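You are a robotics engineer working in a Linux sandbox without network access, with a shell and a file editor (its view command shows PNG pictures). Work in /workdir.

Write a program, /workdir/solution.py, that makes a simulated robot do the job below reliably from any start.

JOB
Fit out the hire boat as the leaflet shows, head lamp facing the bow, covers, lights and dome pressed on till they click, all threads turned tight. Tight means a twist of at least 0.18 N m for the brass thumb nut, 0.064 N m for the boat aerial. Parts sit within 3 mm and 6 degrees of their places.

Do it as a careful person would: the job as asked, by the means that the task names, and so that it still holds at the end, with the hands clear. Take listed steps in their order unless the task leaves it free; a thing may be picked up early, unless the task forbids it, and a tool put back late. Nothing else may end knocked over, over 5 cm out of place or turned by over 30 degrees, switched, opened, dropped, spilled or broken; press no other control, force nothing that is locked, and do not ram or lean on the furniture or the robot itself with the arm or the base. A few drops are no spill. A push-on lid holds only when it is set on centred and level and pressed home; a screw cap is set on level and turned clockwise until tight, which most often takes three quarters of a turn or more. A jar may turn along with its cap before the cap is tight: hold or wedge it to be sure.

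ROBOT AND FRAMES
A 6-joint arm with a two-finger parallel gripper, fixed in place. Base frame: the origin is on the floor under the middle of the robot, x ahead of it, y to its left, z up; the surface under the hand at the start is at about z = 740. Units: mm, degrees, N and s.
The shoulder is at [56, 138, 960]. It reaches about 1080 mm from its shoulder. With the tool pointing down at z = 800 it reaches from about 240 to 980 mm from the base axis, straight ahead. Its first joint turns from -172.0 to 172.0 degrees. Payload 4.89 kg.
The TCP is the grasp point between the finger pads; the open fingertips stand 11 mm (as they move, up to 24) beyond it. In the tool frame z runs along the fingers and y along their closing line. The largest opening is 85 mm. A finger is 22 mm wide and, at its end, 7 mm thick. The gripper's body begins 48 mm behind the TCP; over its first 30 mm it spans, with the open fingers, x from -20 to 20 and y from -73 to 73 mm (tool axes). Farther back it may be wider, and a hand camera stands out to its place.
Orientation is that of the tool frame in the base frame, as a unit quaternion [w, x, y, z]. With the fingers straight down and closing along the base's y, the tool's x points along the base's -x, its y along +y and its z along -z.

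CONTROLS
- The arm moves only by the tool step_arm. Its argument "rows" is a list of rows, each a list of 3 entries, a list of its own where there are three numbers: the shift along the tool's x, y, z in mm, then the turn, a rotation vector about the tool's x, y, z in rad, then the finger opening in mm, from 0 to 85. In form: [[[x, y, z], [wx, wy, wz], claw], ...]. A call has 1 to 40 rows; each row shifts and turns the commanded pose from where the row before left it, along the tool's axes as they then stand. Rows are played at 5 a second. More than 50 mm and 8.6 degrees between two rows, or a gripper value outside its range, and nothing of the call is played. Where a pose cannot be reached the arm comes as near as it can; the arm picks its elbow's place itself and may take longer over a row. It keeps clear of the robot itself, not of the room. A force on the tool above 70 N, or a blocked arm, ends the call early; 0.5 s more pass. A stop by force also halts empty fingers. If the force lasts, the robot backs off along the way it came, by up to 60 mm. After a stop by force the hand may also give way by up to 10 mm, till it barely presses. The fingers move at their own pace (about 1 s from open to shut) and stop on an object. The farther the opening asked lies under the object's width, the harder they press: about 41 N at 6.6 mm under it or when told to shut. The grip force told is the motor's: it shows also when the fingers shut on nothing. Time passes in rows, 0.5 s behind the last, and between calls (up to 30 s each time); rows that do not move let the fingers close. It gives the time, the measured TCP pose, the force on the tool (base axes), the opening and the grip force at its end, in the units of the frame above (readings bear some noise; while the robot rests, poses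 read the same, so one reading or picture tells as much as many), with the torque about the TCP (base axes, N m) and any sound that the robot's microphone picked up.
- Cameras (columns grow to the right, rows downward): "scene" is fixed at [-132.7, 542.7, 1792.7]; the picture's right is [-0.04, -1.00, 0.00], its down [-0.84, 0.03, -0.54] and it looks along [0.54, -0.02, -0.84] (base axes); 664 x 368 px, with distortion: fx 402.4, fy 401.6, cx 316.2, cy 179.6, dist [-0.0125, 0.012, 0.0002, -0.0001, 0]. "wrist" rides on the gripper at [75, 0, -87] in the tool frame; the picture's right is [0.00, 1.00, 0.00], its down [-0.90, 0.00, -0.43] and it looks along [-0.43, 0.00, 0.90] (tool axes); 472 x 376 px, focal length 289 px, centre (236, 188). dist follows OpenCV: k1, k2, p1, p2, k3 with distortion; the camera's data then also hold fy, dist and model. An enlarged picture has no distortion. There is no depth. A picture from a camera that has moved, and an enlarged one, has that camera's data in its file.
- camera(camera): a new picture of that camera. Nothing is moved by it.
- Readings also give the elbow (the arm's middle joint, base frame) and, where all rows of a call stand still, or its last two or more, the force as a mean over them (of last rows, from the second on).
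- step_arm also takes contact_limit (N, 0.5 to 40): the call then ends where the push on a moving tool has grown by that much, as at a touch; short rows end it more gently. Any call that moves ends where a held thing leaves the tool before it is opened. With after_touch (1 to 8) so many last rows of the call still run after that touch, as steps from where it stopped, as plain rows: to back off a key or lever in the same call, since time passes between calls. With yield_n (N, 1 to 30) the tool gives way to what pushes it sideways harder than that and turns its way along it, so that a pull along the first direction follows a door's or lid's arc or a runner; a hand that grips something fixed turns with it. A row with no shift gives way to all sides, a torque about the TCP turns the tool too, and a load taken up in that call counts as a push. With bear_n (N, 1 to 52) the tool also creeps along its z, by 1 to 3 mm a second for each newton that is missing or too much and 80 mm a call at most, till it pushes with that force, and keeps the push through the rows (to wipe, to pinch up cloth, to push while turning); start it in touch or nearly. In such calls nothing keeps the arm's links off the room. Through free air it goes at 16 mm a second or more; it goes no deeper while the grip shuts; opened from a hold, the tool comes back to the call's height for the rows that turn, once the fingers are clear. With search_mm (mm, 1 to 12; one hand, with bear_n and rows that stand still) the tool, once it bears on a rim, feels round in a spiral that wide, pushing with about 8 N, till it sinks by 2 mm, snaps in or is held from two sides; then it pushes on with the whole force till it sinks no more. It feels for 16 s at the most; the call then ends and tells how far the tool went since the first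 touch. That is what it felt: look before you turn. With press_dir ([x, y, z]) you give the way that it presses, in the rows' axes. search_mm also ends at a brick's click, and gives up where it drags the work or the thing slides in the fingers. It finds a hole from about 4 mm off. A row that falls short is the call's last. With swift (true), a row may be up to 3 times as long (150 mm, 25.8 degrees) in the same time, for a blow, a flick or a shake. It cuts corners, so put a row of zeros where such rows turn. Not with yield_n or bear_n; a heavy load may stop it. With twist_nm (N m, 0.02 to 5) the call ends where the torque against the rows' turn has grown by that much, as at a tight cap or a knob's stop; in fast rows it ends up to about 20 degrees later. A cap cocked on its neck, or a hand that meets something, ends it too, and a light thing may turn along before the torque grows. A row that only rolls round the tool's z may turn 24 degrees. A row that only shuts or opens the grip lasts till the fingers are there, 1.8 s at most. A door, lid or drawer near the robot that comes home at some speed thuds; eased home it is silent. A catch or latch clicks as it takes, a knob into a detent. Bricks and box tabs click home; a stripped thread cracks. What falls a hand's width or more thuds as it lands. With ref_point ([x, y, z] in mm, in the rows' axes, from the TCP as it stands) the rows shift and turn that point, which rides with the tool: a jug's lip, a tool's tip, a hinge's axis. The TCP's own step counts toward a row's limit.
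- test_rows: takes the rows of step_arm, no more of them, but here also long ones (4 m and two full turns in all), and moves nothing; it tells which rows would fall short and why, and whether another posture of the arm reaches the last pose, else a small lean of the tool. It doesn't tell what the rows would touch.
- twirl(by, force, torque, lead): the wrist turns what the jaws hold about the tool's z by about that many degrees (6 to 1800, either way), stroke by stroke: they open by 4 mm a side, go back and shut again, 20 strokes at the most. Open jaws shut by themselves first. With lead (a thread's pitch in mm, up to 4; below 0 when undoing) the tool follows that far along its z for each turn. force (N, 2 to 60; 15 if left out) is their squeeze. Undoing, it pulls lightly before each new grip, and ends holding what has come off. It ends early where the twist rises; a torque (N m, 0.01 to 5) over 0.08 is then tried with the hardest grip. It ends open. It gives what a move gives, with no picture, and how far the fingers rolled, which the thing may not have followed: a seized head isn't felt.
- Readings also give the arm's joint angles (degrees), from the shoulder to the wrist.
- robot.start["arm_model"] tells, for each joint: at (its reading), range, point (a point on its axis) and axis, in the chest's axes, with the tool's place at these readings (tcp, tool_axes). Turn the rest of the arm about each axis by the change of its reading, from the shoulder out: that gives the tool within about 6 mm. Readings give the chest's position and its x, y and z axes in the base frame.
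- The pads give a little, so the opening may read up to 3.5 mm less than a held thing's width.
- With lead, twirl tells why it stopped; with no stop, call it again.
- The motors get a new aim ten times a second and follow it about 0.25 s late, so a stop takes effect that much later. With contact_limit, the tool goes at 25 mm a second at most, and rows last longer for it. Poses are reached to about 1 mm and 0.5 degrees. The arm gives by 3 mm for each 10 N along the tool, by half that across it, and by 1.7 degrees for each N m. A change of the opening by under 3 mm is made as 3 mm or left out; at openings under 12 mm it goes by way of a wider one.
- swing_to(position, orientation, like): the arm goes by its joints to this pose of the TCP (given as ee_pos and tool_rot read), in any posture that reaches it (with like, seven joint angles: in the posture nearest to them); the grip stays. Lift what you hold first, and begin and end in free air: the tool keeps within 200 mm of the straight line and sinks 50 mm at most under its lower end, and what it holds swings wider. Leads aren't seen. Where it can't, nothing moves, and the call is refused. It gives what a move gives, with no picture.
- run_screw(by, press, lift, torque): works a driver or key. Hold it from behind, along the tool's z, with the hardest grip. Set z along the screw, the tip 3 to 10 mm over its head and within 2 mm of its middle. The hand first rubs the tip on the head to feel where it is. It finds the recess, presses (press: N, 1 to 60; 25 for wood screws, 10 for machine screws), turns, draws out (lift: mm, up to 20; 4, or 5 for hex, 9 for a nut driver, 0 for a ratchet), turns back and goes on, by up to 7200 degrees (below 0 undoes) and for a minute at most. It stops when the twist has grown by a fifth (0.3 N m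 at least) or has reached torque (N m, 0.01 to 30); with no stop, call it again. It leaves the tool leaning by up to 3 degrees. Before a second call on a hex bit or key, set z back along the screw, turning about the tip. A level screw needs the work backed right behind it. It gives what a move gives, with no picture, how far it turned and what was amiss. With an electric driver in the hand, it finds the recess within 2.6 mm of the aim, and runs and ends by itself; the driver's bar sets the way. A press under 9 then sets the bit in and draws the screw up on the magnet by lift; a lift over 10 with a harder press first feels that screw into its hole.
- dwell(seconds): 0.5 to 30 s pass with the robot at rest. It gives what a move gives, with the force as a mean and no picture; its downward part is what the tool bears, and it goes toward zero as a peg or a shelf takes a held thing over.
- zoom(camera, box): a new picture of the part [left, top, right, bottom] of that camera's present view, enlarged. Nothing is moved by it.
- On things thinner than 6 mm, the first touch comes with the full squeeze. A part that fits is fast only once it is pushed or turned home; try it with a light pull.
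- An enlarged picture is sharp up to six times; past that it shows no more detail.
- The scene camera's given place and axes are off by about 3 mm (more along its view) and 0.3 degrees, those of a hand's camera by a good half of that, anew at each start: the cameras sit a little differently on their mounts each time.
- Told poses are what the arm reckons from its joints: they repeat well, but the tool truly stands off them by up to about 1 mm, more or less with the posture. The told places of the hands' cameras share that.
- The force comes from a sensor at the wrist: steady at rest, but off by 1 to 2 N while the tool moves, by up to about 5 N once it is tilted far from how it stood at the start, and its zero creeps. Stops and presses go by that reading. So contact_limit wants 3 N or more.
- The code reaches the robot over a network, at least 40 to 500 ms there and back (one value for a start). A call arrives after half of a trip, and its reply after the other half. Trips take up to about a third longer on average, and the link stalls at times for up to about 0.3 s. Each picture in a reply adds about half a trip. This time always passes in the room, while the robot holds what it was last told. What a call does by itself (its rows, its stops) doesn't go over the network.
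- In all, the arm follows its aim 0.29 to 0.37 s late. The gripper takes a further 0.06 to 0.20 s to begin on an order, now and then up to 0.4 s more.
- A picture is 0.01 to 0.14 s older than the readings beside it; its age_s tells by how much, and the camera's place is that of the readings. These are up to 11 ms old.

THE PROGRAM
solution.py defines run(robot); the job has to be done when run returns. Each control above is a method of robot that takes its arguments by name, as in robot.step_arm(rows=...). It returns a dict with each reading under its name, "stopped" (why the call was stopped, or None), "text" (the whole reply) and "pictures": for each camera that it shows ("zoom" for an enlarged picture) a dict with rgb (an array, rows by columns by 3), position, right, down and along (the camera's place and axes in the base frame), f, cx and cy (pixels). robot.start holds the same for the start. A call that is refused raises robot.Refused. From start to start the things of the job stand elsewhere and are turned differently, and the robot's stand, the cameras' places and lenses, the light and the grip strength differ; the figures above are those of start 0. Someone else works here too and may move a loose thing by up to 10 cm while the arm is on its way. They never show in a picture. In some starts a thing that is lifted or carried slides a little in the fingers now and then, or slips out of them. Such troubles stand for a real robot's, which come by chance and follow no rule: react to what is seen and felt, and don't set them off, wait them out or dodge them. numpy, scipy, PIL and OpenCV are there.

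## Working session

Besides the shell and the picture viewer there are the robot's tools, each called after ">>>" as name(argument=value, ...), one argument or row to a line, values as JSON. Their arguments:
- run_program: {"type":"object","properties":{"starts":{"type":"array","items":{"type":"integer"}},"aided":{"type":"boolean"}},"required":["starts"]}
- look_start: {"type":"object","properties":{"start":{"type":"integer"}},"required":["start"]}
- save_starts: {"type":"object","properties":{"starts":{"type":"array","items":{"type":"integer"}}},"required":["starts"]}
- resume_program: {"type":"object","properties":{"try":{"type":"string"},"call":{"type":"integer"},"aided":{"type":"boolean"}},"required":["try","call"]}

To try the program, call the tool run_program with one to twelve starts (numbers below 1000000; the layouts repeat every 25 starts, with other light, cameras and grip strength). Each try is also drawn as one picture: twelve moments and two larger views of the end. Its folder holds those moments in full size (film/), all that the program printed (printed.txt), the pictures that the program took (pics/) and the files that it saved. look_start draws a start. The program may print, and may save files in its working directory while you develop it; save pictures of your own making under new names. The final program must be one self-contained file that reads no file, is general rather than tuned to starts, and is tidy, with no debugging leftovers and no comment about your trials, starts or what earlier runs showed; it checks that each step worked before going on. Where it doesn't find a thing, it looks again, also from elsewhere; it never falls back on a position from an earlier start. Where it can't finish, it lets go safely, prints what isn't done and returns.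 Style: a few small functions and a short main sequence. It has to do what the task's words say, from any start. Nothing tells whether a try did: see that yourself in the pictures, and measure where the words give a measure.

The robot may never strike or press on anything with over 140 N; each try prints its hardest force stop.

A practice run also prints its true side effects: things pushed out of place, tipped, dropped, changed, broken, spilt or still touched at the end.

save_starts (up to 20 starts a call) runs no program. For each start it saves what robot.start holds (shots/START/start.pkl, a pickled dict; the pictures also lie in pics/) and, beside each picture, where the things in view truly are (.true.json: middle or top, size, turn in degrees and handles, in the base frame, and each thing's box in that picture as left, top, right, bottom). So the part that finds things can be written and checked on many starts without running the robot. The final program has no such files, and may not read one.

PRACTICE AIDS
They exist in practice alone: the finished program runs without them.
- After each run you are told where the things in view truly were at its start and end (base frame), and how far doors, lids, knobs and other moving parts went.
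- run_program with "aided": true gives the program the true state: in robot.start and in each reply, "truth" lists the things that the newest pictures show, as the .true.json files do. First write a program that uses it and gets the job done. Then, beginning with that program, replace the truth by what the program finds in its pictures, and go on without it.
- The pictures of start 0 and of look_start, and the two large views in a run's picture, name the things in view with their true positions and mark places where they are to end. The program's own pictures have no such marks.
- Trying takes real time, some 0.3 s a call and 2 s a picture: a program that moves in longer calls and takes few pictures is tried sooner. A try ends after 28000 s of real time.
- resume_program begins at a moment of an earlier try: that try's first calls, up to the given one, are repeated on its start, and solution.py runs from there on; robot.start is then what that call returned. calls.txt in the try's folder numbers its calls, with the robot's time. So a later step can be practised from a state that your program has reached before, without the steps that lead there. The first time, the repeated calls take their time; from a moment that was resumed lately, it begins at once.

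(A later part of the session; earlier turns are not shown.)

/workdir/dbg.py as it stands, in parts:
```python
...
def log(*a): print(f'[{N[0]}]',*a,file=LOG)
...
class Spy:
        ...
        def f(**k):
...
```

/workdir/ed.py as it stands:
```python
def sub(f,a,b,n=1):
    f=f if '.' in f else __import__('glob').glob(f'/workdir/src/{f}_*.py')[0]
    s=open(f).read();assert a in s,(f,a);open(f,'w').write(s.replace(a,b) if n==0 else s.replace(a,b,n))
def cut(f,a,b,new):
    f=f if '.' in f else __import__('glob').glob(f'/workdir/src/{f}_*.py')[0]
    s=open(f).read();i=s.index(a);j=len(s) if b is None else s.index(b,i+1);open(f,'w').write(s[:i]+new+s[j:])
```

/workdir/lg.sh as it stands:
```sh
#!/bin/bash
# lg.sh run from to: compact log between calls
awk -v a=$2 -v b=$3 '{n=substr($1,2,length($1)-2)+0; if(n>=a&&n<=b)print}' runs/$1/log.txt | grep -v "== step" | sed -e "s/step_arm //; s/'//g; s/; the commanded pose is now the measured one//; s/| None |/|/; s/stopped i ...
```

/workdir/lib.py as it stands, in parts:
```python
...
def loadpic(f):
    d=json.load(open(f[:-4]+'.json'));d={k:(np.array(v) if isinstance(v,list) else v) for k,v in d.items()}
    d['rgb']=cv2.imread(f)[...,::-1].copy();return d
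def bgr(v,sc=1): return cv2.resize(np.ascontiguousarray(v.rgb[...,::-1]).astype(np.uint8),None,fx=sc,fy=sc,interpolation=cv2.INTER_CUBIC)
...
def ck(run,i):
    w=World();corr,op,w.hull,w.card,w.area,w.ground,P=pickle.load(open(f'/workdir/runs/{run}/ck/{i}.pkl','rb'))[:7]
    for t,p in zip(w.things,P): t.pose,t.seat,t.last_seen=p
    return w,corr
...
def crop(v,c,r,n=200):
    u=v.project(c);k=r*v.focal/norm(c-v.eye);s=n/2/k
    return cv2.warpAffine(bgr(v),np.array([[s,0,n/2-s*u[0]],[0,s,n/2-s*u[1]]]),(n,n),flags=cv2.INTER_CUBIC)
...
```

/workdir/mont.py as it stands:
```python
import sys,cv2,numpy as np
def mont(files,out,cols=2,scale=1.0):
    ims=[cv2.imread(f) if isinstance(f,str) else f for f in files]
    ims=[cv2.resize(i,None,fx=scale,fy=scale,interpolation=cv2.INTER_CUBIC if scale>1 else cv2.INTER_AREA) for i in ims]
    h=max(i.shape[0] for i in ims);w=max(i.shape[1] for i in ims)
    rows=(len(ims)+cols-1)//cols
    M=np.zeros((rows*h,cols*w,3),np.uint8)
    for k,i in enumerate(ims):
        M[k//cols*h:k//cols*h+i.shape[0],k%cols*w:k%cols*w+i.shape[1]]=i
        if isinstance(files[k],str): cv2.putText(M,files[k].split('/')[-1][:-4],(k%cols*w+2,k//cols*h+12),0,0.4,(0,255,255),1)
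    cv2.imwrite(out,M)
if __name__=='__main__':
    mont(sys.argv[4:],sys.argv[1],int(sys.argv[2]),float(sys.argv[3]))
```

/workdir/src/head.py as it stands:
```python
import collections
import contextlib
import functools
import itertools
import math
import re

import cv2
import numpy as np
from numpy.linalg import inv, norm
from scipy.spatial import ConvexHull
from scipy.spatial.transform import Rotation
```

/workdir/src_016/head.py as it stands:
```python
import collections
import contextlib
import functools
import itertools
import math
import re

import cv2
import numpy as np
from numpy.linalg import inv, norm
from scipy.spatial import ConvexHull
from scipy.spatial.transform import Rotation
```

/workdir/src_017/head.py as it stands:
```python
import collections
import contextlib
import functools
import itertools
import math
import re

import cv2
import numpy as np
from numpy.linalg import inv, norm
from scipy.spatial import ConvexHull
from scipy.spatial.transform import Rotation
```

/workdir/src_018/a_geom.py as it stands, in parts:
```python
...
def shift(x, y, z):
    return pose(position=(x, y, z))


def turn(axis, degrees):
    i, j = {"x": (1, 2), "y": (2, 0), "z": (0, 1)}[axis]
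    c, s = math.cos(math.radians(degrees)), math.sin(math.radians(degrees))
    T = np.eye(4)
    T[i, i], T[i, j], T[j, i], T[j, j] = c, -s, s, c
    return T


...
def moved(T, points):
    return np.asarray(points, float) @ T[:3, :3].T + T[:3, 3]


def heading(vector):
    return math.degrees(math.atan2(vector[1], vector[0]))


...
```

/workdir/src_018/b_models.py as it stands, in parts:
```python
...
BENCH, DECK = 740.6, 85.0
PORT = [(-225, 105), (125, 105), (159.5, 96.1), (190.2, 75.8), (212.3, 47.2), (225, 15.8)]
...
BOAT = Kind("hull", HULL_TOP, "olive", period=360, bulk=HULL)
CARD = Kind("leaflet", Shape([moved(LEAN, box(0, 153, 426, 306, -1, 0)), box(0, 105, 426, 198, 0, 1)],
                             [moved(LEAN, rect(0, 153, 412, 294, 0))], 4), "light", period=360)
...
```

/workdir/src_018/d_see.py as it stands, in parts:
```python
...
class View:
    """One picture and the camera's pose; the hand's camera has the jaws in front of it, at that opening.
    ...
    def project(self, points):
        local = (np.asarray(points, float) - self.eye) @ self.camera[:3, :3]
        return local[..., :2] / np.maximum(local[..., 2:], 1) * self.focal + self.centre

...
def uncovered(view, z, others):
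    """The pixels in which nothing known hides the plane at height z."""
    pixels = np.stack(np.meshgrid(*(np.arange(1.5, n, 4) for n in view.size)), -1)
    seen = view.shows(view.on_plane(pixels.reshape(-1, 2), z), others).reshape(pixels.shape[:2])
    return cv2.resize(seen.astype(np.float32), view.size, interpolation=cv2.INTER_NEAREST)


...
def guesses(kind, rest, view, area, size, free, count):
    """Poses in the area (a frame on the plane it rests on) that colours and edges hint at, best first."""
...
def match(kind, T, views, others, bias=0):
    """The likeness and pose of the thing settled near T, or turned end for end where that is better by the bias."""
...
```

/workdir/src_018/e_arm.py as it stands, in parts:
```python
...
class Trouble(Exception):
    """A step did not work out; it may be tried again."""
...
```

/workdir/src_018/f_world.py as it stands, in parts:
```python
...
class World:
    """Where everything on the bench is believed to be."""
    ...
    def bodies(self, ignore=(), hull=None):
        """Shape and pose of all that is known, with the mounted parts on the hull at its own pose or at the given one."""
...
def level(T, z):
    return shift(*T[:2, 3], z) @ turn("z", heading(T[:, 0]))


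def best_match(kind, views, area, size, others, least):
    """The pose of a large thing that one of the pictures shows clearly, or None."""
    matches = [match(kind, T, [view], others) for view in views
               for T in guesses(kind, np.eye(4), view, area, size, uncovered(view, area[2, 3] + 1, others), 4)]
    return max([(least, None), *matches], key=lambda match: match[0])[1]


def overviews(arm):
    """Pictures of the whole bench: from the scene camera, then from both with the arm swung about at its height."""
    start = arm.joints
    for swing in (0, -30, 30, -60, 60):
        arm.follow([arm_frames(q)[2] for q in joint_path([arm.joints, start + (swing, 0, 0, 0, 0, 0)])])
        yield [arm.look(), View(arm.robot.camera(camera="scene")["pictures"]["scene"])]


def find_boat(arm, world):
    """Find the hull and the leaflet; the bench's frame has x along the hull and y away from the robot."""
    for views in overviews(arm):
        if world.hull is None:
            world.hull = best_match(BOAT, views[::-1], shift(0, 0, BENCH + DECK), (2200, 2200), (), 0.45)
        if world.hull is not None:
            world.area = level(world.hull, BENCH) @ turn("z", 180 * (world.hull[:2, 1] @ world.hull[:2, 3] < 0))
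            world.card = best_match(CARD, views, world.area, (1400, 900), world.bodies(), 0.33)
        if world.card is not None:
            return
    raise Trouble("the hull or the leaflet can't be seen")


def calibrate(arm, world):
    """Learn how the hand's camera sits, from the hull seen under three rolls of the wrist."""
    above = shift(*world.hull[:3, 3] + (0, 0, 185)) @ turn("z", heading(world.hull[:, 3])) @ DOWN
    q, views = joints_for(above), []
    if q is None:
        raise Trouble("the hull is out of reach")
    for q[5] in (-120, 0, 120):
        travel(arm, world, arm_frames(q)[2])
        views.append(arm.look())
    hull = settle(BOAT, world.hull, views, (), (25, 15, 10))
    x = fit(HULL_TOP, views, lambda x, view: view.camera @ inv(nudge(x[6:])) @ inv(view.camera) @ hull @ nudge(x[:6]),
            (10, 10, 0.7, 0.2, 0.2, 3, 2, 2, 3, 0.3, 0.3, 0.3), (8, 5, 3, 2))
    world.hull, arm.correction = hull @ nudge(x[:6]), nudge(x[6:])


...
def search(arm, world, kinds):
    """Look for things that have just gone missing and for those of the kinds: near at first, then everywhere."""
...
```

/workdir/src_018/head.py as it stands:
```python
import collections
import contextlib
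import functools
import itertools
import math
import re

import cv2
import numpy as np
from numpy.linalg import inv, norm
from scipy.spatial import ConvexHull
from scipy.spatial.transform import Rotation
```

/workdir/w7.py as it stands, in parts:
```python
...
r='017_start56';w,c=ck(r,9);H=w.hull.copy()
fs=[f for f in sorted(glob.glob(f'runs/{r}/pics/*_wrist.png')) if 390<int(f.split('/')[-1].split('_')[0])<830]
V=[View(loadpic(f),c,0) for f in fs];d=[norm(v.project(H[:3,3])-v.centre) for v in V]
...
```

View /workdir/tmp/a.png

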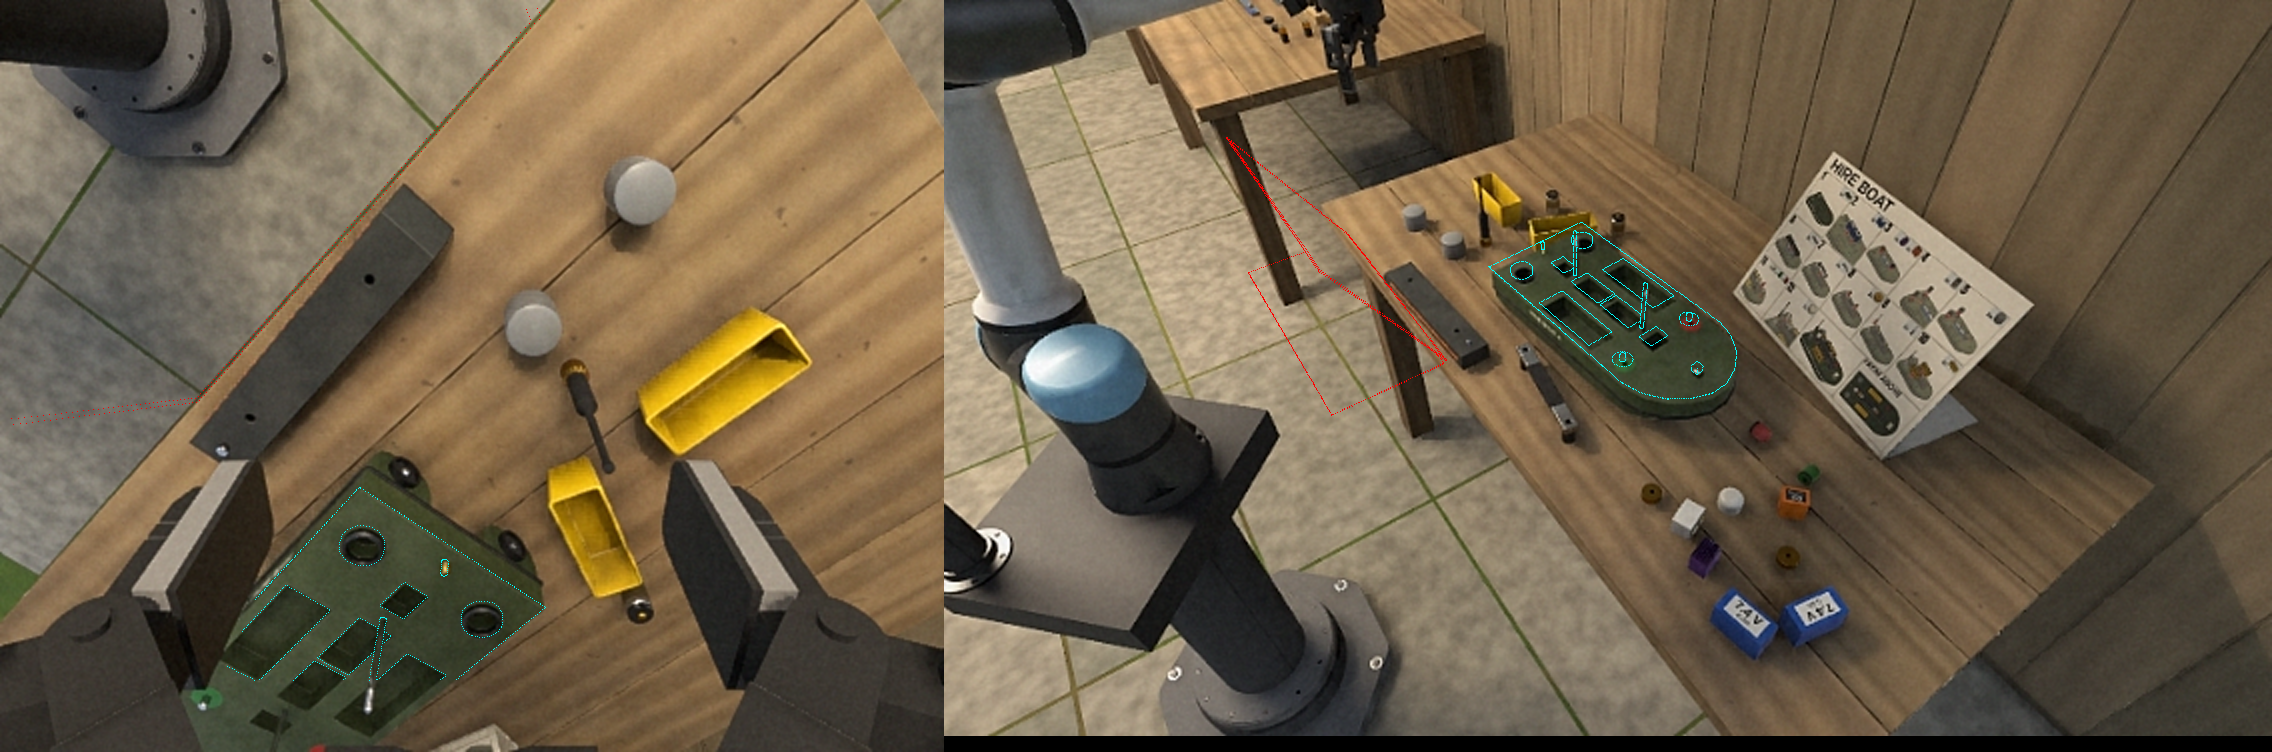

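```bash
cd /workdir && ls shots | tr '\n' ' '; ls runs | sed 's/_start.*//' | uniq -c | tr '\n' ' '; cat > y3.py <<'P'
from lib import *
import multiprocessing as mp
S={}
for d in sorted(glob.glob('runs/*_start*/pics/000_scene.png'))+glob.glob('shots/*/pics/000_scene.png'):
    s=int(re.search(r'(?:start|shots/)(\d+)',d)[1]);S.setdefault(s,d)
def job(s):
    views=[View(loadpic(S[s].replace('scene','wrist')),np.eye(4),85),View(loadpic(S[s]))]
    w=World();out=f'{s}: '
    def allm(kind,area,size,others):
        return [sorted([match(kind, T, [view], others) for T in guesses(kind, np.eye(4), view, area, size, uncovered(view, area[2, 3] + 1, others), 4)],key=lambda m:-m[0]) for view in views]
    H=allm(BOAT,shift(0, 0, BENCH + DECK), (2200, 2200), ())
    out+='H '+' | '.join(' '.join('%.2f'%m[0] for m in M[:3]) for M in H)
    w.hull=max(sum(H,[]),key=lambda m:m[0])[1]
    w.area = level(w.hull, BENCH) @ turn("z", 180 * (w.hull[:2, 1] @ w.hull[:2, 3] < 0))
    C=allm(CARD,w.area,(1400,900),w.bodies())
    out+='  C '+' | '.join(' '.join('%.2f(%.0f,%.0f,%.0f)'%(m[0],*(inv(w.area)@m[1])[:2,3],heading((inv(w.area)@m[1])[:,0])) for m in M[:2] if m[0]>.12) for M in C)
    return out
for o in mp.Pool(2).imap(job,sorted(S)): print(o,flush=True)
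P
time python3 y3.py
```

```text
0 1 10 11 2 3 4 5 6 7 8 9       1 002       1 003       1 004       1 005       1 006       2 007      10 008       1 009       1 010       1 011       1 012       6 013      12 014       5 015       8 016      12 017      12 018 0: H 0.78 0.12 0.12 | 0.71 0.22 0.15  C 0.31(380,-254,-180) 0.15(303,-227,167) | 0.70(193,207,-1) 0.27(295,255,15)
1: H 0.65 0.18 0.16 | 0.72 0.33 0.17  C 0.13(189,443,-177) | 0.38(195,235,3) 0.21(187,237,-17)
2: H 0.06 0.05 0.04 | 0.75 0.32 0.23  C 0.30(343,-308,180) 0.15(322,-220,171) | 0.57(288,195,0) 0.23(289,338,131)
3: H 0.03 0.02 | 0.73 0.30 0.25  C 0.48(338,-253,-179) 0.27(370,-318,-179) | 0.53(354,206,3) 0.19(330,198,-11)
4: H 0.67 0.21 0.09 | 0.74 0.33 0.28  C  | 0.60(220,244,2) 0.59(220,244,2)
5: H 0.56 0.18 0.18 | 0.73 0.25 0.22  C 0.23(-243,-251,179) | 0.46(191,239,-6) 0.22(83,240,-5)
6: H 0.81 0.23 0.13 | 0.76 0.23 0.21  C 0.16(-89,-132,-172) | 0.58(290,246,1) 0.24(378,277,15)
7: H 0.72 0.27 0.18 | 0.78 0.29 0.28  C 0.19(83,-495,1) | 0.57(229,181,4) 0.28(-147,356,-39)
8: H 0.18 0.11 0.11 | 0.72 0.22 0.22  C 0.14(232,-468,87) 0.13(28,-331,178) | 0.46(301,147,-3) 0.18(312,118,-10)
9: H  | 0.76 0.32 0.19  C 0.15(-58,-369,147) 0.14(-546,-352,-151) | 0.51(158,263,-7) 0.21(256,251,-5)
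10: H 0.04 0.03 | 0.73 0.21 0.16  C 0.14(342,-415,175) 0.12(269,-409,175) | 0.56(219,197,-15) 0.33(307,173,-15)
11: H 0.16 0.13 0.10 | 0.73 0.28 0.18  C 0.36(-370,-267,180) 0.20(-219,-265,178) | 0.46(193,238,-6) 0.21(292,231,-4)
25: H 0.50 0.30 0.18 | 0.78 0.25 0.15  C 0.22(-89,-430,-2) 0.18(11,-433,-2) | 0.61(183,201,-1) 0.25(192,222,7)
26: H 0.44 0.28 0.16 | 0.78 0.33 0.24  C 0.45(-240,-242,178) 0.17(-100,-433,-4) | 0.51(196,233,4) 0.21(106,250,-10)
27: H 0.72 0.22 0.18 | 0.74 0.30 0.22  C 0.53(190,-486,0) | 0.61(293,196,1) 0.17(186,242,-13)
28: H 0.75 0.18 0.18 | 0.71 0.24 0.24  C 0.26(100,-256,-180) 0.17(22,-183,176) | 0.55(360,206,3) 0.25(341,208,-2)
29: H 0.23 0.20 0.17 | 0.72 0.28 0.22  C 0.25(-307,-250,-178) | 0.53(214,243,1) 0.26(-72,407,-60)
30: H 0.22 0.13 0.11 | 0.69 0.26 0.26  C 0.44(-174,-265,-180) 0.14(-61,-299,180) | 0.61(194,240,-5) 0.19(-703,-448,91)
31: H 0.49 0.13 0.12 | 0.75 0.30 0.24  C  | 0.49(292,252,-1) 0.24(206,251,-0)
32: H 0.04 0.04 | 0.80 0.35 0.27  C 0.25(422,-342,-179) 0.22(370,-463,-118) | 0.56(228,178,4) 0.20(123,429,-178)
50: H 0.15 0.12 0.11 | 0.75 0.23 0.19  C 0.22(309,-432,-2) 0.20(243,-272,179) | 0.59(187,197,-0) 0.33(274,195,-1)
51: H 0.26 0.20 0.18 | 0.73 0.31 0.23  C 0.37(323,-463,-2) 0.18(113,-388,-1) | 0.74(199,236,5) 0.25(500,382,49)
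52: H 0.75 0.26 0.19 | 0.77 0.34 0.26  C 0.15(163,-269,178) | 0.63(292,196,1) 0.32(198,194,1)
53: H 0.13 0.11 0.09 | 0.75 0.30 0.25  C 0.20(327,-471,-0) 0.19(67,-325,-179) | 0.55(354,208,3) 0.21(246,247,-10)
54: H 0.19 0.17 0.09 | 0.71 0.27 0.21  C 0.42(-61,-456,2) 0.41(-283,-259,-178) | 0.57(218,249,2) 0.56(218,249,2)
55: H 0.76 0.21 0.19 | 0.74 0.31 0.24  C 0.44(116,-463,0) | 0.59(184,255,-4) 0.23(89,514,121)
56: H 0.45 0.10 0.08 | 0.78 0.24 0.14  C  | 0.50(295,252,1) 0.26(416,334,11)
57: H 0.42 0.17 0.17 | 0.74 0.30 0.20  C 0.47(-238,-297,-179) 0.27(-102,-295,-179) | 0.62(230,177,4) 0.29(134,409,118)
58: H 0.71 0.18 0.17 | 0.72 0.30 0.26  C 0.28(68,-500,-2) 0.18(-125,-426,-3) | 0.52(301,147,-2) 0.23(279,451,179)
59: H 0.75 0.27 0.22 | 0.77 0.31 0.22  C 0.35(195,-447,1) | 0.58(158,263,-7) 0.25(68,273,-7)
60: H 0.36 0.15 0.12 | 0.72 0.28 0.22  C 0.28(190,-342,176) 0.26(143,-445,-94) | 0.71(223,199,-15) 0.36(309,174,-16)
61: H 0.74 0.15 0.14 | 0.69 0.20 0.15  C 0.13(326,-410,-3) | 0.59(187,220,-4) 0.24(548,409,47)
75: H 0.32 0.19 0.08 | 0.78 0.30 0.18  C 0.42(-99,-261,-180) 0.17(71,-298,180) | 0.57(181,200,-1) 0.57(181,200,-1)
76: H 0.76 0.20 0.18 | 0.75 0.28 0.25  C 0.21(190,-251,178) 0.18(-57,-185,180) | 0.50(194,224,4) 0.24(228,249,20)
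77: H 0.62 0.23 0.22 | 0.73 0.30 0.23  C 0.23(-89,-129,-180) 0.17(5,-130,180) | 0.60(291,195,1) 0.28(201,194,1)
78: H 0.08 0.07 0.06 | 0.76 0.32 0.23  C 0.28(470,-470,91) 0.26(273,-335,-180) | 0.64(353,207,3) 0.20(355,187,-5)
79: H 0.80 0.27 0.15 | 0.73 0.23 0.23  C 0.12(-128,-96,-178) | 0.57(215,251,2) 0.27(123,247,2)
80: H 0.15 0.12 0.11 | 0.66 0.22 0.15  C 0.17(-339,-435,-10) 0.12(-127,-309,-180) | 0.47(193,240,-5) 0.16(228,443,154)
81: H 0.81 0.33 0.12 | 0.70 0.22 0.17  C 0.13(35,-337,2) 0.13(-88,-132,-173) | 0.72(295,263,1) 0.23(334,452,-131)
82: H 0.71 0.18 0.16 | 0.73 0.31 0.19  C 0.15(-66,-250,169) | 0.48(229,175,3) 0.16(55,426,-164)
83: H 0.72 0.20 0.17 | 0.71 0.26 0.24  C 0.49(115,-505,-2) 0.13(-13,-418,-3) | 0.46(299,151,-1) 0.43(299,450,-180)
84: H 0.14 0.11 0.08 | 0.82 0.34 0.29  C 0.34(322,-442,2) 0.22(292,-290,-179) | 0.52(156,261,-7) 0.52(156,261,-7)
85: H 0.47 0.22 0.13 | 0.72 0.28 0.19  C 0.43(-353,-227,175) 0.26(-22,-256,175) | 0.39(220,199,-17) 0.24(228,205,-8)
86: H 0.13 0.09 0.08 | 0.70 0.20 0.19  C 0.18(555,-274,-179) 0.16(438,-244,168) | 0.65(194,238,-5) 0.35(282,230,-5)
real	1m58.798s
user	3m51.447s
sys	0m1.519s
```

```bash
cd /workdir && python3 - <<'P'
from ed import *
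cut('f','def best_match','def overviews','''def large_things(kind, views, area, size, others, least):
    """The poses, best first, at which one of the pictures shows such a thing clearly."""
    matches = [match(kind, T, [view], others) for view in views
               for T in guesses(kind, np.eye(4), view, area, size, uncovered(view, area[2, 3] + 1, others), 6)]
    return [T for score, T in sorted(matches, key=lambda match: -match[0]) if score > least]


''')
cut('f','def find_boat','def calibrate','''def find_boat(arm, world):
    """Find the hull, and the leaflet that faces the robot from behind it. The bench's frame has y that way."""
    for views in overviews(arm):
        for world.hull in large_things(BOAT, views, shift(0, 0, BENCH + DECK), (2200, 2200), (), 0.45)[:1]:
            world.area = level(world.hull, BENCH) @ turn("z", 180 * (world.hull[:2, 1] @ world.hull[:2, 3] < 0))
        if world.hull is not None:
            for T in large_things(CARD, views, world.area @ shift(0, 240, 0), (1400, 400), world.bodies(), 0.27):
                if T[:3, 1] @ world.area[:3, 1] > 0.5:
                    world.card = T
                    return
    raise Trouble("the hull or the leaflet can't be seen")


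''')
P
./lg.sh 018_start75 455 495; sed -n 470,492p runs/018_start75/calls.txt; ls runs/018_start75/pics | awk -F_ '$1>=470 && $1<=495' | grep png; ls runs/018_start75/dat | awk -F_ '$1>=455 && $1<=495'
```

```text
[455] gauge* [-0.3 -0.3 0.4 0. 0. -0. ] sup 0.97 w 30.0
[459] hull [ 0.6 -0.1 -0.7 0.1 -0.1 -0.1] sup 0.86
[465] {cl: 5} dz=7.9 F [-1.0, -0.6, 0.4] w 30.0 | row 7: CONTACT | 
[466] {bear_n: 10, search_mm: 3.5} dz=7.2 F [-0.6, -9.5, 8.3] w 30.0 | went: [-6.8, -3.8, -0.6]
[467] {bear_n: 1} dz=7.4 F [0.9, -7.7, 2.5] w 30.0 | 
[468] {cl: 5} dz=7.4 F [-1.1, -3.6, 0.6] w 30.0 | row 4: CONTACT | 
[471] twirl {by: 1080, torque: 0.27} dz=5.6 F [-1.6, -0.3, 0.0] w 44.8 | fingers rolled: 1060.0 / strokes: 7
[472] twirl {by: 1080, torque: 0.27} dz=3.4 F [-1.3, 0.4, 0.1] w 44.8 | fingers rolled: 900.0 / strokes: 6
[473] twirl {by: 1080, torque: 0.27} dz=3.1 F [-1.4, 0.1, -0.2] w 45.2 | TWIST | fingers rolled: 206.0 / strokes: 4
[474] twirl {by: 1080, torque: 0.27} dz=3.1 F [-0.8, 0.0, -0.8] w 44.1 | TWIST | fingers rolled: 0.0 / strokes: 2
[488] seated? False 11
[491] overview [-3.7 -4.3 1.4] sup 0.86 3
470 875.3 s step_arm
471 942.2 s twirl
472 1007.7 s twirl
473 1043.5 s twirl
474 1056.6 s twirl
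475 1058.1 s step_arm
476 1059.4 s step_arm
477 1060.5 s step_arm
478 1061.5 s dwell
479 1061.6 s zoom
480 1065.5 s step_arm
481 1066.5 s dwell
482 1066.5 s zoom
483 1069.5 s step_arm
484 1070.6 s dwell
485 1070.6 s zoom
486 1076.1 s step_arm
487 1077.2 s dwell
488 1077.2 s zoom
489 1079.2 s step_arm
490 1080.3 s dwell
491 1080.3 s camera
492 1081.8 s step_arm
485_zoom.png
488_wrist.png
491_wrist.png
492_zoom.png
0455_hand.pkl
0458_hand.pkl
0459_hull.pkl
0462_hand.pkl
0463_hull.pkl
0491_over.pkl
```

```bash
cd /workdir && cat > y4.py <<'P'
import glob,re,collections,sys
R=collections.defaultdict(list)
for f in sorted(glob.glob('runs/01[378]_*/log.txt')):
    kind=None;seq=None
    for l in open(f):
        m=re.match(r'\[\d+\] (.*) (up|x|y|top) at .* mount',l)
        if m: kind=m[1];seq=None;continue
        if kind and 'dz=' in l and 'step_arm' in l:
            dz=float(re.search(r'dz=(\S+)',l)[1])
            if "'contact_limit': 5" in l and seq is None: seq=[f'{dz:.1f}'];R[kind].append(seq)
            elif seq is not None and "'bear_n': 10" in l:
                m=re.search(r'first touch: \[(.*?), (.*?),',l)
                seq.append(('s' if 'search' in l else 'p')+f'{dz:.1f}'+(f'({(float(m[1])**2+float(m[2])**2)**.5:.0f})' if m else ''))
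for k,v in R.items():
    plain=sorted(float(s[0]) for s in v if len(s)==1)
    print(k,len(v),'plain',plain[0],plain[len(plain)//2],plain[-1],'|',' ; '.join(' '.join(s) for s in v if len(s)>1))
P
python3 y4.py
```

```text
power pack 42 plain 0.0 0.7 1.2 | 20.9 s0.3(1) ; 20.6 s0.3(1) ; 20.9 s0.2(1)
speed controller 21 plain 0.5 0.8 1.2 | 
radio receiver 21 plain 0.3 0.8 1.4 | 
drive motor 42 plain -1.4 1.4 2.0 | 21.9 s0.5(0) ; 21.8 s0.4(1) ; 22.2 s0.2(1) ; 21.0 s1.0(1) ; 21.6 s0.1(2) ; 23.0 s0.3(3) ; 23.5 s0.9(3) ; 21.4 s0.0(2) ; 21.1 s0.6(2) ; 21.6 s-0.2(1) ; 23.2 s0.2(3) ; 21.4 s0.7(2) ; 21.3 s-0.1(1) ; 20.6 s0.2(2) ; 22.1 s-0.1(1) ; 22.9 s0.1(3) ; 22.5 s0.6(1) ; 20.9 s-0.4(1)
motor cover 42 plain 2.0 2.7 3.4 | 8.6 s3.9(3) ; 7.2 s2.9(2) ; 8.4 s4.2(2) ; 7.6 s2.9(3) ; 5.8 s2.1(1) ; 7.9 s2.5(4) ; 6.8 s2.0(3) ; 7.0 s2.4(1) ; 5.2 s1.3(1) ; 5.3 p4.6 s0.9(2) ; 5.1 p3.9 ; 6.6 p4.2 ; 7.2 p5.6 s1.9(3) ; 6.4 p5.5 s1.3(2) ; 5.3 p1.5 ; 8.7 p8.4 s4.0(3) ; 5.5 p4.5 s1.1(2) ; 5.0 p2.0 ; 6.9 p3.3
cowl 21 plain -0.3 0.5 1.1 | 4.6 s2.3(2)
handle 20 plain 1.6 2.6 2.9 | 4.2 s2.4(2) ; 5.0 s2.1(2) ; 55.1 s1.4(2) ; 3.0 p3.0 s1.9(3) ; 4.0 p3.7 s2.2(2) ; 3.4 p3.4 s2.0(0) ; 4.1 p3.3 s2.0(0)
thumb nut 40 plain 6.3 7.0 7.4 | 7.8 s7.1(1) ; 7.7 s7.1(1) ; 7.7 s7.2(1) ; 8.1 s7.0(2) ; 7.9 s7.2(8) ; 7.8 s7.0(5) ; 7.9 s7.6(2) ; 7.6 s6.9(3) ; 7.6 s7.4(1) ; 7.9 s6.9(3)
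aerial 21 plain -2.1 2.7 4.8 | 11.8 s2.6(4) ; 11.3 s1.9(5) ; 13.5 s4.6(0) ; 8.1 s8.0(1) s7.7(2) s7.5(1) ; 10.2 s1.5(2) ; 10.6 s1.7(5)
hopper 45 plain -1.0 0.4 3.0 | 24.3 s-1.2(1) ; 23.0 s-1.7(2) ; 4.5 s2.1(10) ; 24.7 s23.5(2) s23.4(0) s24.0(2) s22.7(2) s21.0(4) s20.5(1) ; 25.0 s23.1(2) s22.9(1) s23.9(1) s23.5(1) s23.6(2) s23.7(1) ; 23.8 s-1.7(1) ; 23.4 s-1.4(0) ; 23.0 s-1.3(2) ; 22.9 s-2.1(1) ; 23.7 s-1.4(2) ; 23.0 s-1.9(1) ; 51.5 s47.2(8) s46.4(1) s32.2(1) s28.4(3) s30.8(2) s19.4(3) ; 35.4 s33.7(1) s22.7(6) s26.5(3) s26.1(1) s24.3(1) s18.5(3) ; 23.2 s-2.3(0) ; 23.8 s-2.1(1) ; 23.8 s-1.6(1) ; 22.5 s-2.5(0) ; 22.8 s-2.2(1) ; 23.9 s-2.2(1) ; 23.8 s-2.2(1) ; 22.6 s-2.9(2) ; 29.3 s8.2(2) s7.8(8) s7.5(4) s24.0(0) s23.9(1) s24.0(1) ; 23.9 s-2.2(1) ; 23.3 s-1.8(1) ; 23.3 s-1.6(0) ; 23.8 s-2.3(1) ; 22.4 s-3.2(0) ; 24.5 s3.3(0) s2.7(4) ; 22.8 s-2.9(1) ; 27.3 s1.8(1) ; 23.3 s-3.0(1) ; 23.2 s-1.5(0)
head lamp 20 plain 1.1 1.5 2.9 | 12.4 s2.4(3) ; 12.0 s2.5(4) ; 10.4 s1.0(4) ; 10.9 s2.0(3) ; 11.6 s2.3(3)
green light 20 plain 4.5 6.6 8.7 | 10.7 s6.5(1) ; 10.6 s6.0(2) ; 9.5 s5.3(2) ; 9.2 s5.1(9) ; 10.4 s6.0(1) ; 9.0 s5.6(1) ; 10.5 s6.2(1) ; 9.8 s5.1(1) ; 10.4 s5.5(10) ; 10.9 s6.0(1) ; 11.1 s5.7(1)
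red light 18 plain 5.6 7.6 9.0 | 9.6 s6.7(3) ; 11.6 s7.3(2) ; 9.1 s5.7(2) ; 11.1 s6.3(4) ; 10.6 s5.7(1)
dome 18 plain 2.3 7.2 8.6 | 10.6 s3.0(2) ; 9.4 s3.0(1) ; 9.3 s2.9(0) ; 9.4 s2.1(3) ; 9.7 s3.3(1) ; 9.0 s3.2(0) ; 9.5 s3.0(1) ; 10.8 s2.7(2)
```

```bash
cd /workdir && ./lg.sh 018_start79 783 800; ls runs/018_start79/pics | awk -F_ '$1>=780 && $1<=830' | grep png | tr '\n' ' '; ls runs/018_start79/ov | awk -F_ '$1>=780 && $1<=830'; sed -n 785,803p runs/018_start79/calls.txt; echo; ./lg.sh 018_start83 675 724; ls runs/018_start83/ov | awk -F_ '$1>=670'; cat v1.py mont.py
```

```text
[785] examine red light up off 1 n4 like 0.77 true d1 tilt0 vouched
[788] red light up at [730. 8. 741.] mount tilt 0 w 23 cost 3 skew 0 clock 1594.8 real 2632
[798] !! pick the fingers did not close on it w [0.0, 43.5, 43.5]
782_zoom.png 785_zoom.png 793_zoom.png 796_zoom.png 800_zoom.png 804_zoom.png 807_wrist.png 810_wrist.png 811_zoom.png 818_zoom.png 821_zoom.png 829_zoom.png 0792_see.png
785 1588.7 s zoom
786 1593.7 s step_arm
787 1594.8 s dwell
788 1595.0 s camera
789 1599.0 s step_arm
790 1600.1 s dwell
791 1600.3 s camera
792 1600.5 s zoom
793 1601.9 s step_arm
794 1604.4 s step_arm
795 1605.3 s step_arm
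796 1607.0 s step_arm
797 1608.9 s step_arm
798 1610.4 s step_arm
799 1613.9 s step_arm
800 1615.0 s dwell
801 1615.1 s camera
802 1618.3 s step_arm
803 1619.4 s dwell

[677] green light x at [1006. 103. 752.] haul tilt 105 w 23 cost 9.0 skew 0 clock 1700.3 real 2790
[688] gauge* [ 0.1 -0.1 -0.3 0. -0. -0. ] sup 0.94 w 22.8
[689] {} F [-0.2, -0.4, 0.6] w 0.0 | row 26: the held thing left the tool | heard: thud
[689] !! park it slipped out of the fingers w [22.8, 22.8, 0.0]
[708] examine green light up off 5 n4 like 0.35 
[708] searched 16 calls; missing []
[708] green light up at [847. 9. 745.] mount tilt 0 w 23 cost 3 skew 0 clock 1773.5 real 2875
[712] confirm [ 1.6 3.3 0.8 -0. 0. -0. ] like 0.47
[719] gauge* [ 3.9 -0.4 -5.5 0. -28.3 0. ] sup 0.96 w 22.8
[719] !! park it cant be set down as it is held w [22.8, 22.8, 22.8]
[719] !! park it cant be set down as it is held w [22.8, 22.8, 22.8]
[719] !! park it cant be set down as it is held w [22.8, 22.8, 22.8]
[719] !! park it cant be set down as it is held w [22.8, 22.8, 22.8]
[719] !! park it cant be set down as it is held w [22.8, 22.8, 22.8]
[719] !! park it cant be set down as it is held w [22.8, 22.8, 22.8]
[720] {cl: 7} F [1.0, -1.1, 0.2] w 22.8 | row 15: CONTACT | 
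[724] end clock 1809.2 real 2913.4416987895966
0681_see.png
0688_hand.png
0712_see.png
0719_hand.png
from lib import *
# v1.py run:call ... : examine pictures with the pose found
rows=[]
for a in sys.argv[1:]:
    r,n=a.split(':');r=r if '_' in r else '016_start'+r
    fs=sorted(glob.glob(f'runs/{r}/dat/*_lie.pkl'),key=lambda f:abs(int(f[-12:-8])-int(n)))
    name,vs,area,T=pickle.load(open(fs[0],'rb'));k=KINDS[name];ims=[]
    for p,cc in vs:
        v=View(p,cc);im=bgr(v)
        if T is not None: draw(im,v,k.shape,T)
        c=area[:3,3]+(0,0,15);u=v.project(c);rr=(k.shape.radius+14)*v.focal/norm(c-v.eye);s=130/rr
        ims.append(cv2.warpAffine(im,np.array([[s,0,130-s*u[0]],[0,s,130-s*u[1]]]),(260,260),flags=cv2.INTER_AREA))
    cv2.putText(ims[0],a,(2,14),0,.5,(255,255,255));rows.append(np.hstack(ims+[ims[0]*0]*(4-len(ims))))
    if T is not None: print(a,name,T[2,:3],T[:3,3])
cv2.imwrite('tmp/a.png',np.vstack(rows))
import sys,cv2,numpy as np
def mont(files,out,cols=2,scale=1.0):
    ims=[cv2.imread(f) if isinstance(f,str) else f for f in files]
    ims=[cv2.resize(i,None,fx=scale,fy=scale,interpolation=cv2.INTER_CUBIC if scale>1 else cv2.INTER_AREA) for i in ims]
    h=max(i.shape[0] for i in ims);w=max(i.shape[1] for i in ims)
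    rows=(len(ims)+cols-1)//cols
    M=np.zeros((rows*h,cols*w,3),np.uint8)
    for k,i in enumerate(ims):
        M[k//cols*h:k//cols*h+i.shape[0],k%cols*w:k%cols*w+i.shape[1]]=i
        if isinstance(files[k],str): cv2.putText(M,files[k].split('/')[-1][:-4],(k%cols*w+2,k//cols*h+12),0,0.4,(0,255,255),1)
    cv2.imwrite(out,M)
if __name__=='__main__':
    mont(sys.argv[4:],sys.argv[1],int(sys.argv[2]),float(sys.argv[3]))
```

```bash
cd /workdir && python3 v1.py 018_start79:785 018_start83:708; cp tmp/a.png tmp/b.png; R=runs/018_start79; Q=runs/018_start83; python3 - <<'P'
import glob,cv2
from mont import mont
R='runs/018_start79';Q='runs/018_start83'
print(sorted(glob.glob(R+'/pics/79*png')+glob.glob(R+'/pics/80*png')))
mont([R+'/ov/0792_see.png',R+'/pics/796_zoom.png',R+'/pics/807_wrist.png',R+'/pics/810_wrist.png',Q+'/ov/0712_see.png',Q+'/ov/0719_hand.png'],'tmp/a.png',3,0.9)
P
```

```text
018_start79:785 red light [0. 0. 1.] [729.79   7.84 740.6 ]
018_start83:708 green light [-0.17 -0.16  0.97] [847.02   8.58 745.29]
['runs/018_start79/pics/793_zoom.png', 'runs/018_start79/pics/796_zoom.png', 'runs/018_start79/pics/800_zoom.png', 'runs/018_start79/pics/804_zoom.png', 'runs/018_start79/pics/807_wrist.png']
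```

View /workdir/tmp/a.png

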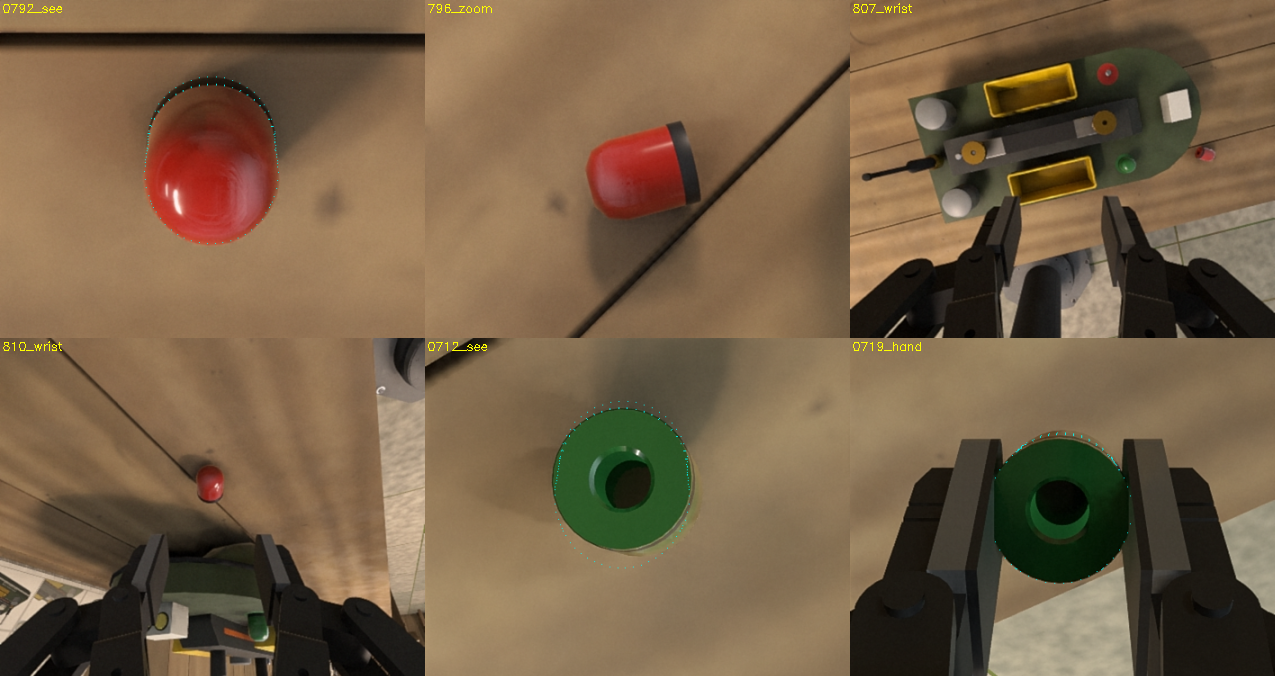

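View /workdir/tmp/b.png

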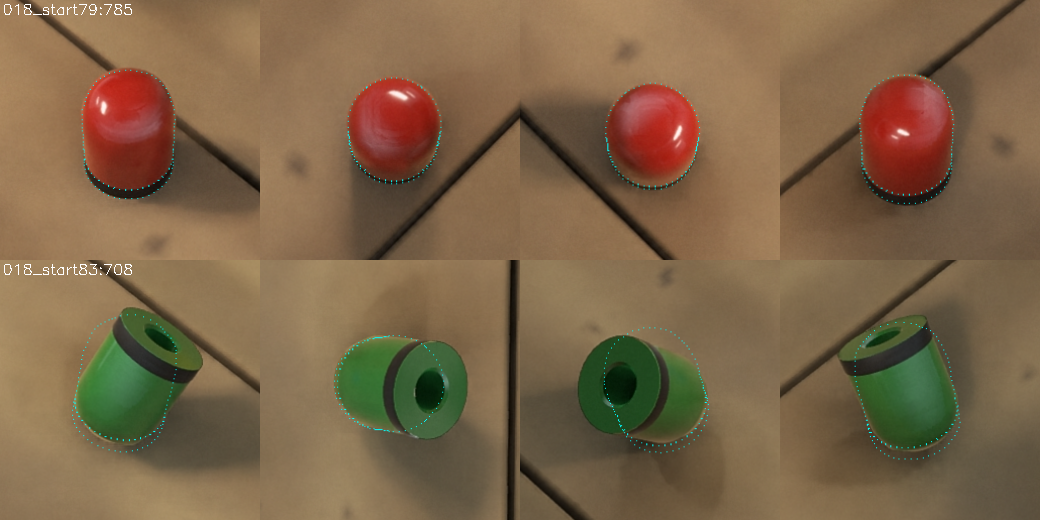

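```bash
cd /workdir && cat > y5.py <<'P'
from lib import *
R='runs/018_start79';P=np.array((736,98,754.))
fs=sorted(glob.glob(R+'/pics/*_wrist.png'),key=lambda f:int(f.split('/')[-1].split('_')[0]))
w,c=ck('018_start79','p788');print(moved(inv(w.hull),P))
ims=[]
for f in fs:
    n=int(f.split('/')[-1].split('_')[0])
    if n<800: continue
    v=View(loadpic(f),c,43);u=v.project(P)
    if (u>10).all() and (u<v.size-10).all():
        im=crop(v,P,70,150);cv2.putText(im,str(n),(2,12),0,.4,(0,255,255));ims.append(im)
print(len(ims));mont(ims[:48],'tmp/a.png',8)
P
python3 y5.py
```

```text
[197.63 -34.75 -71.6 ]
44
```

View /workdir/tmp/a.png

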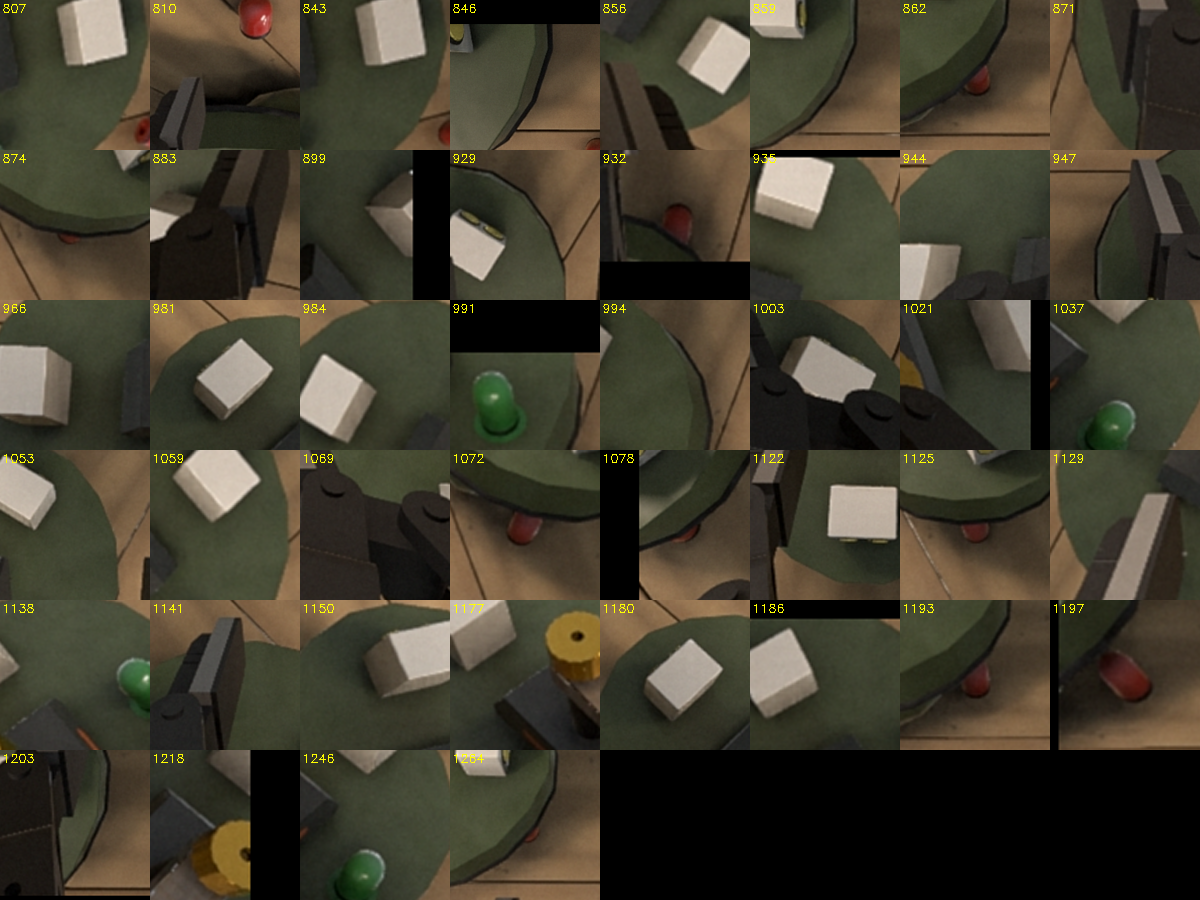

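```bash
cd /workdir && cat > y6.py <<'P'
from lib import *
R='runs/018_start79';P=np.array((736,98,754.))
w,c=ck('018_start79','p788');ims=[]
for n in (810,932,1072,1197,862,1193):
    v=View(loadpic(f'{R}/pics/{n}_wrist.png'),c,43);print(n,moved(inv(w.hull),v.eye))
    im=bgr(v,2);im=(255*(im/255.)**.55).astype(np.uint8)
    for z,col in ((-DECK,(0,0,255)),(-42,(255,0,0)),(0,(255,255,0))):
        o=np.array([(x,y,z) for x,y in PORT]+[(x,-y,z) for x,y in PORT[::-1]])
        u=(v.project(moved(w.hull,o))+.5)*2-.5
        for a in u: cv2.circle(im,tuple(a.round().astype(int).tolist()),2,col,-1)
    u=(v.project(P)*2).astype(int);im=np.pad(im,((300,300),(300,300),(0,0)))[u[1]+60:u[1]+540,u[0]+20:u[0]+580];ims.append(im)
mont(ims,'tmp/a.png',3)
P
python3 y6.py
```

```text
810 [ 411.98 -184.47   66.5 ]
932 [518.92  -2.37 327.48]
1072 [ 415.69 -226.41  292.81]
1197 [ 523.37 -354.4   292.21]
862 [ 263.9  -230.14  223.32]
1193 [ 262.68 -353.14  290.71]
```

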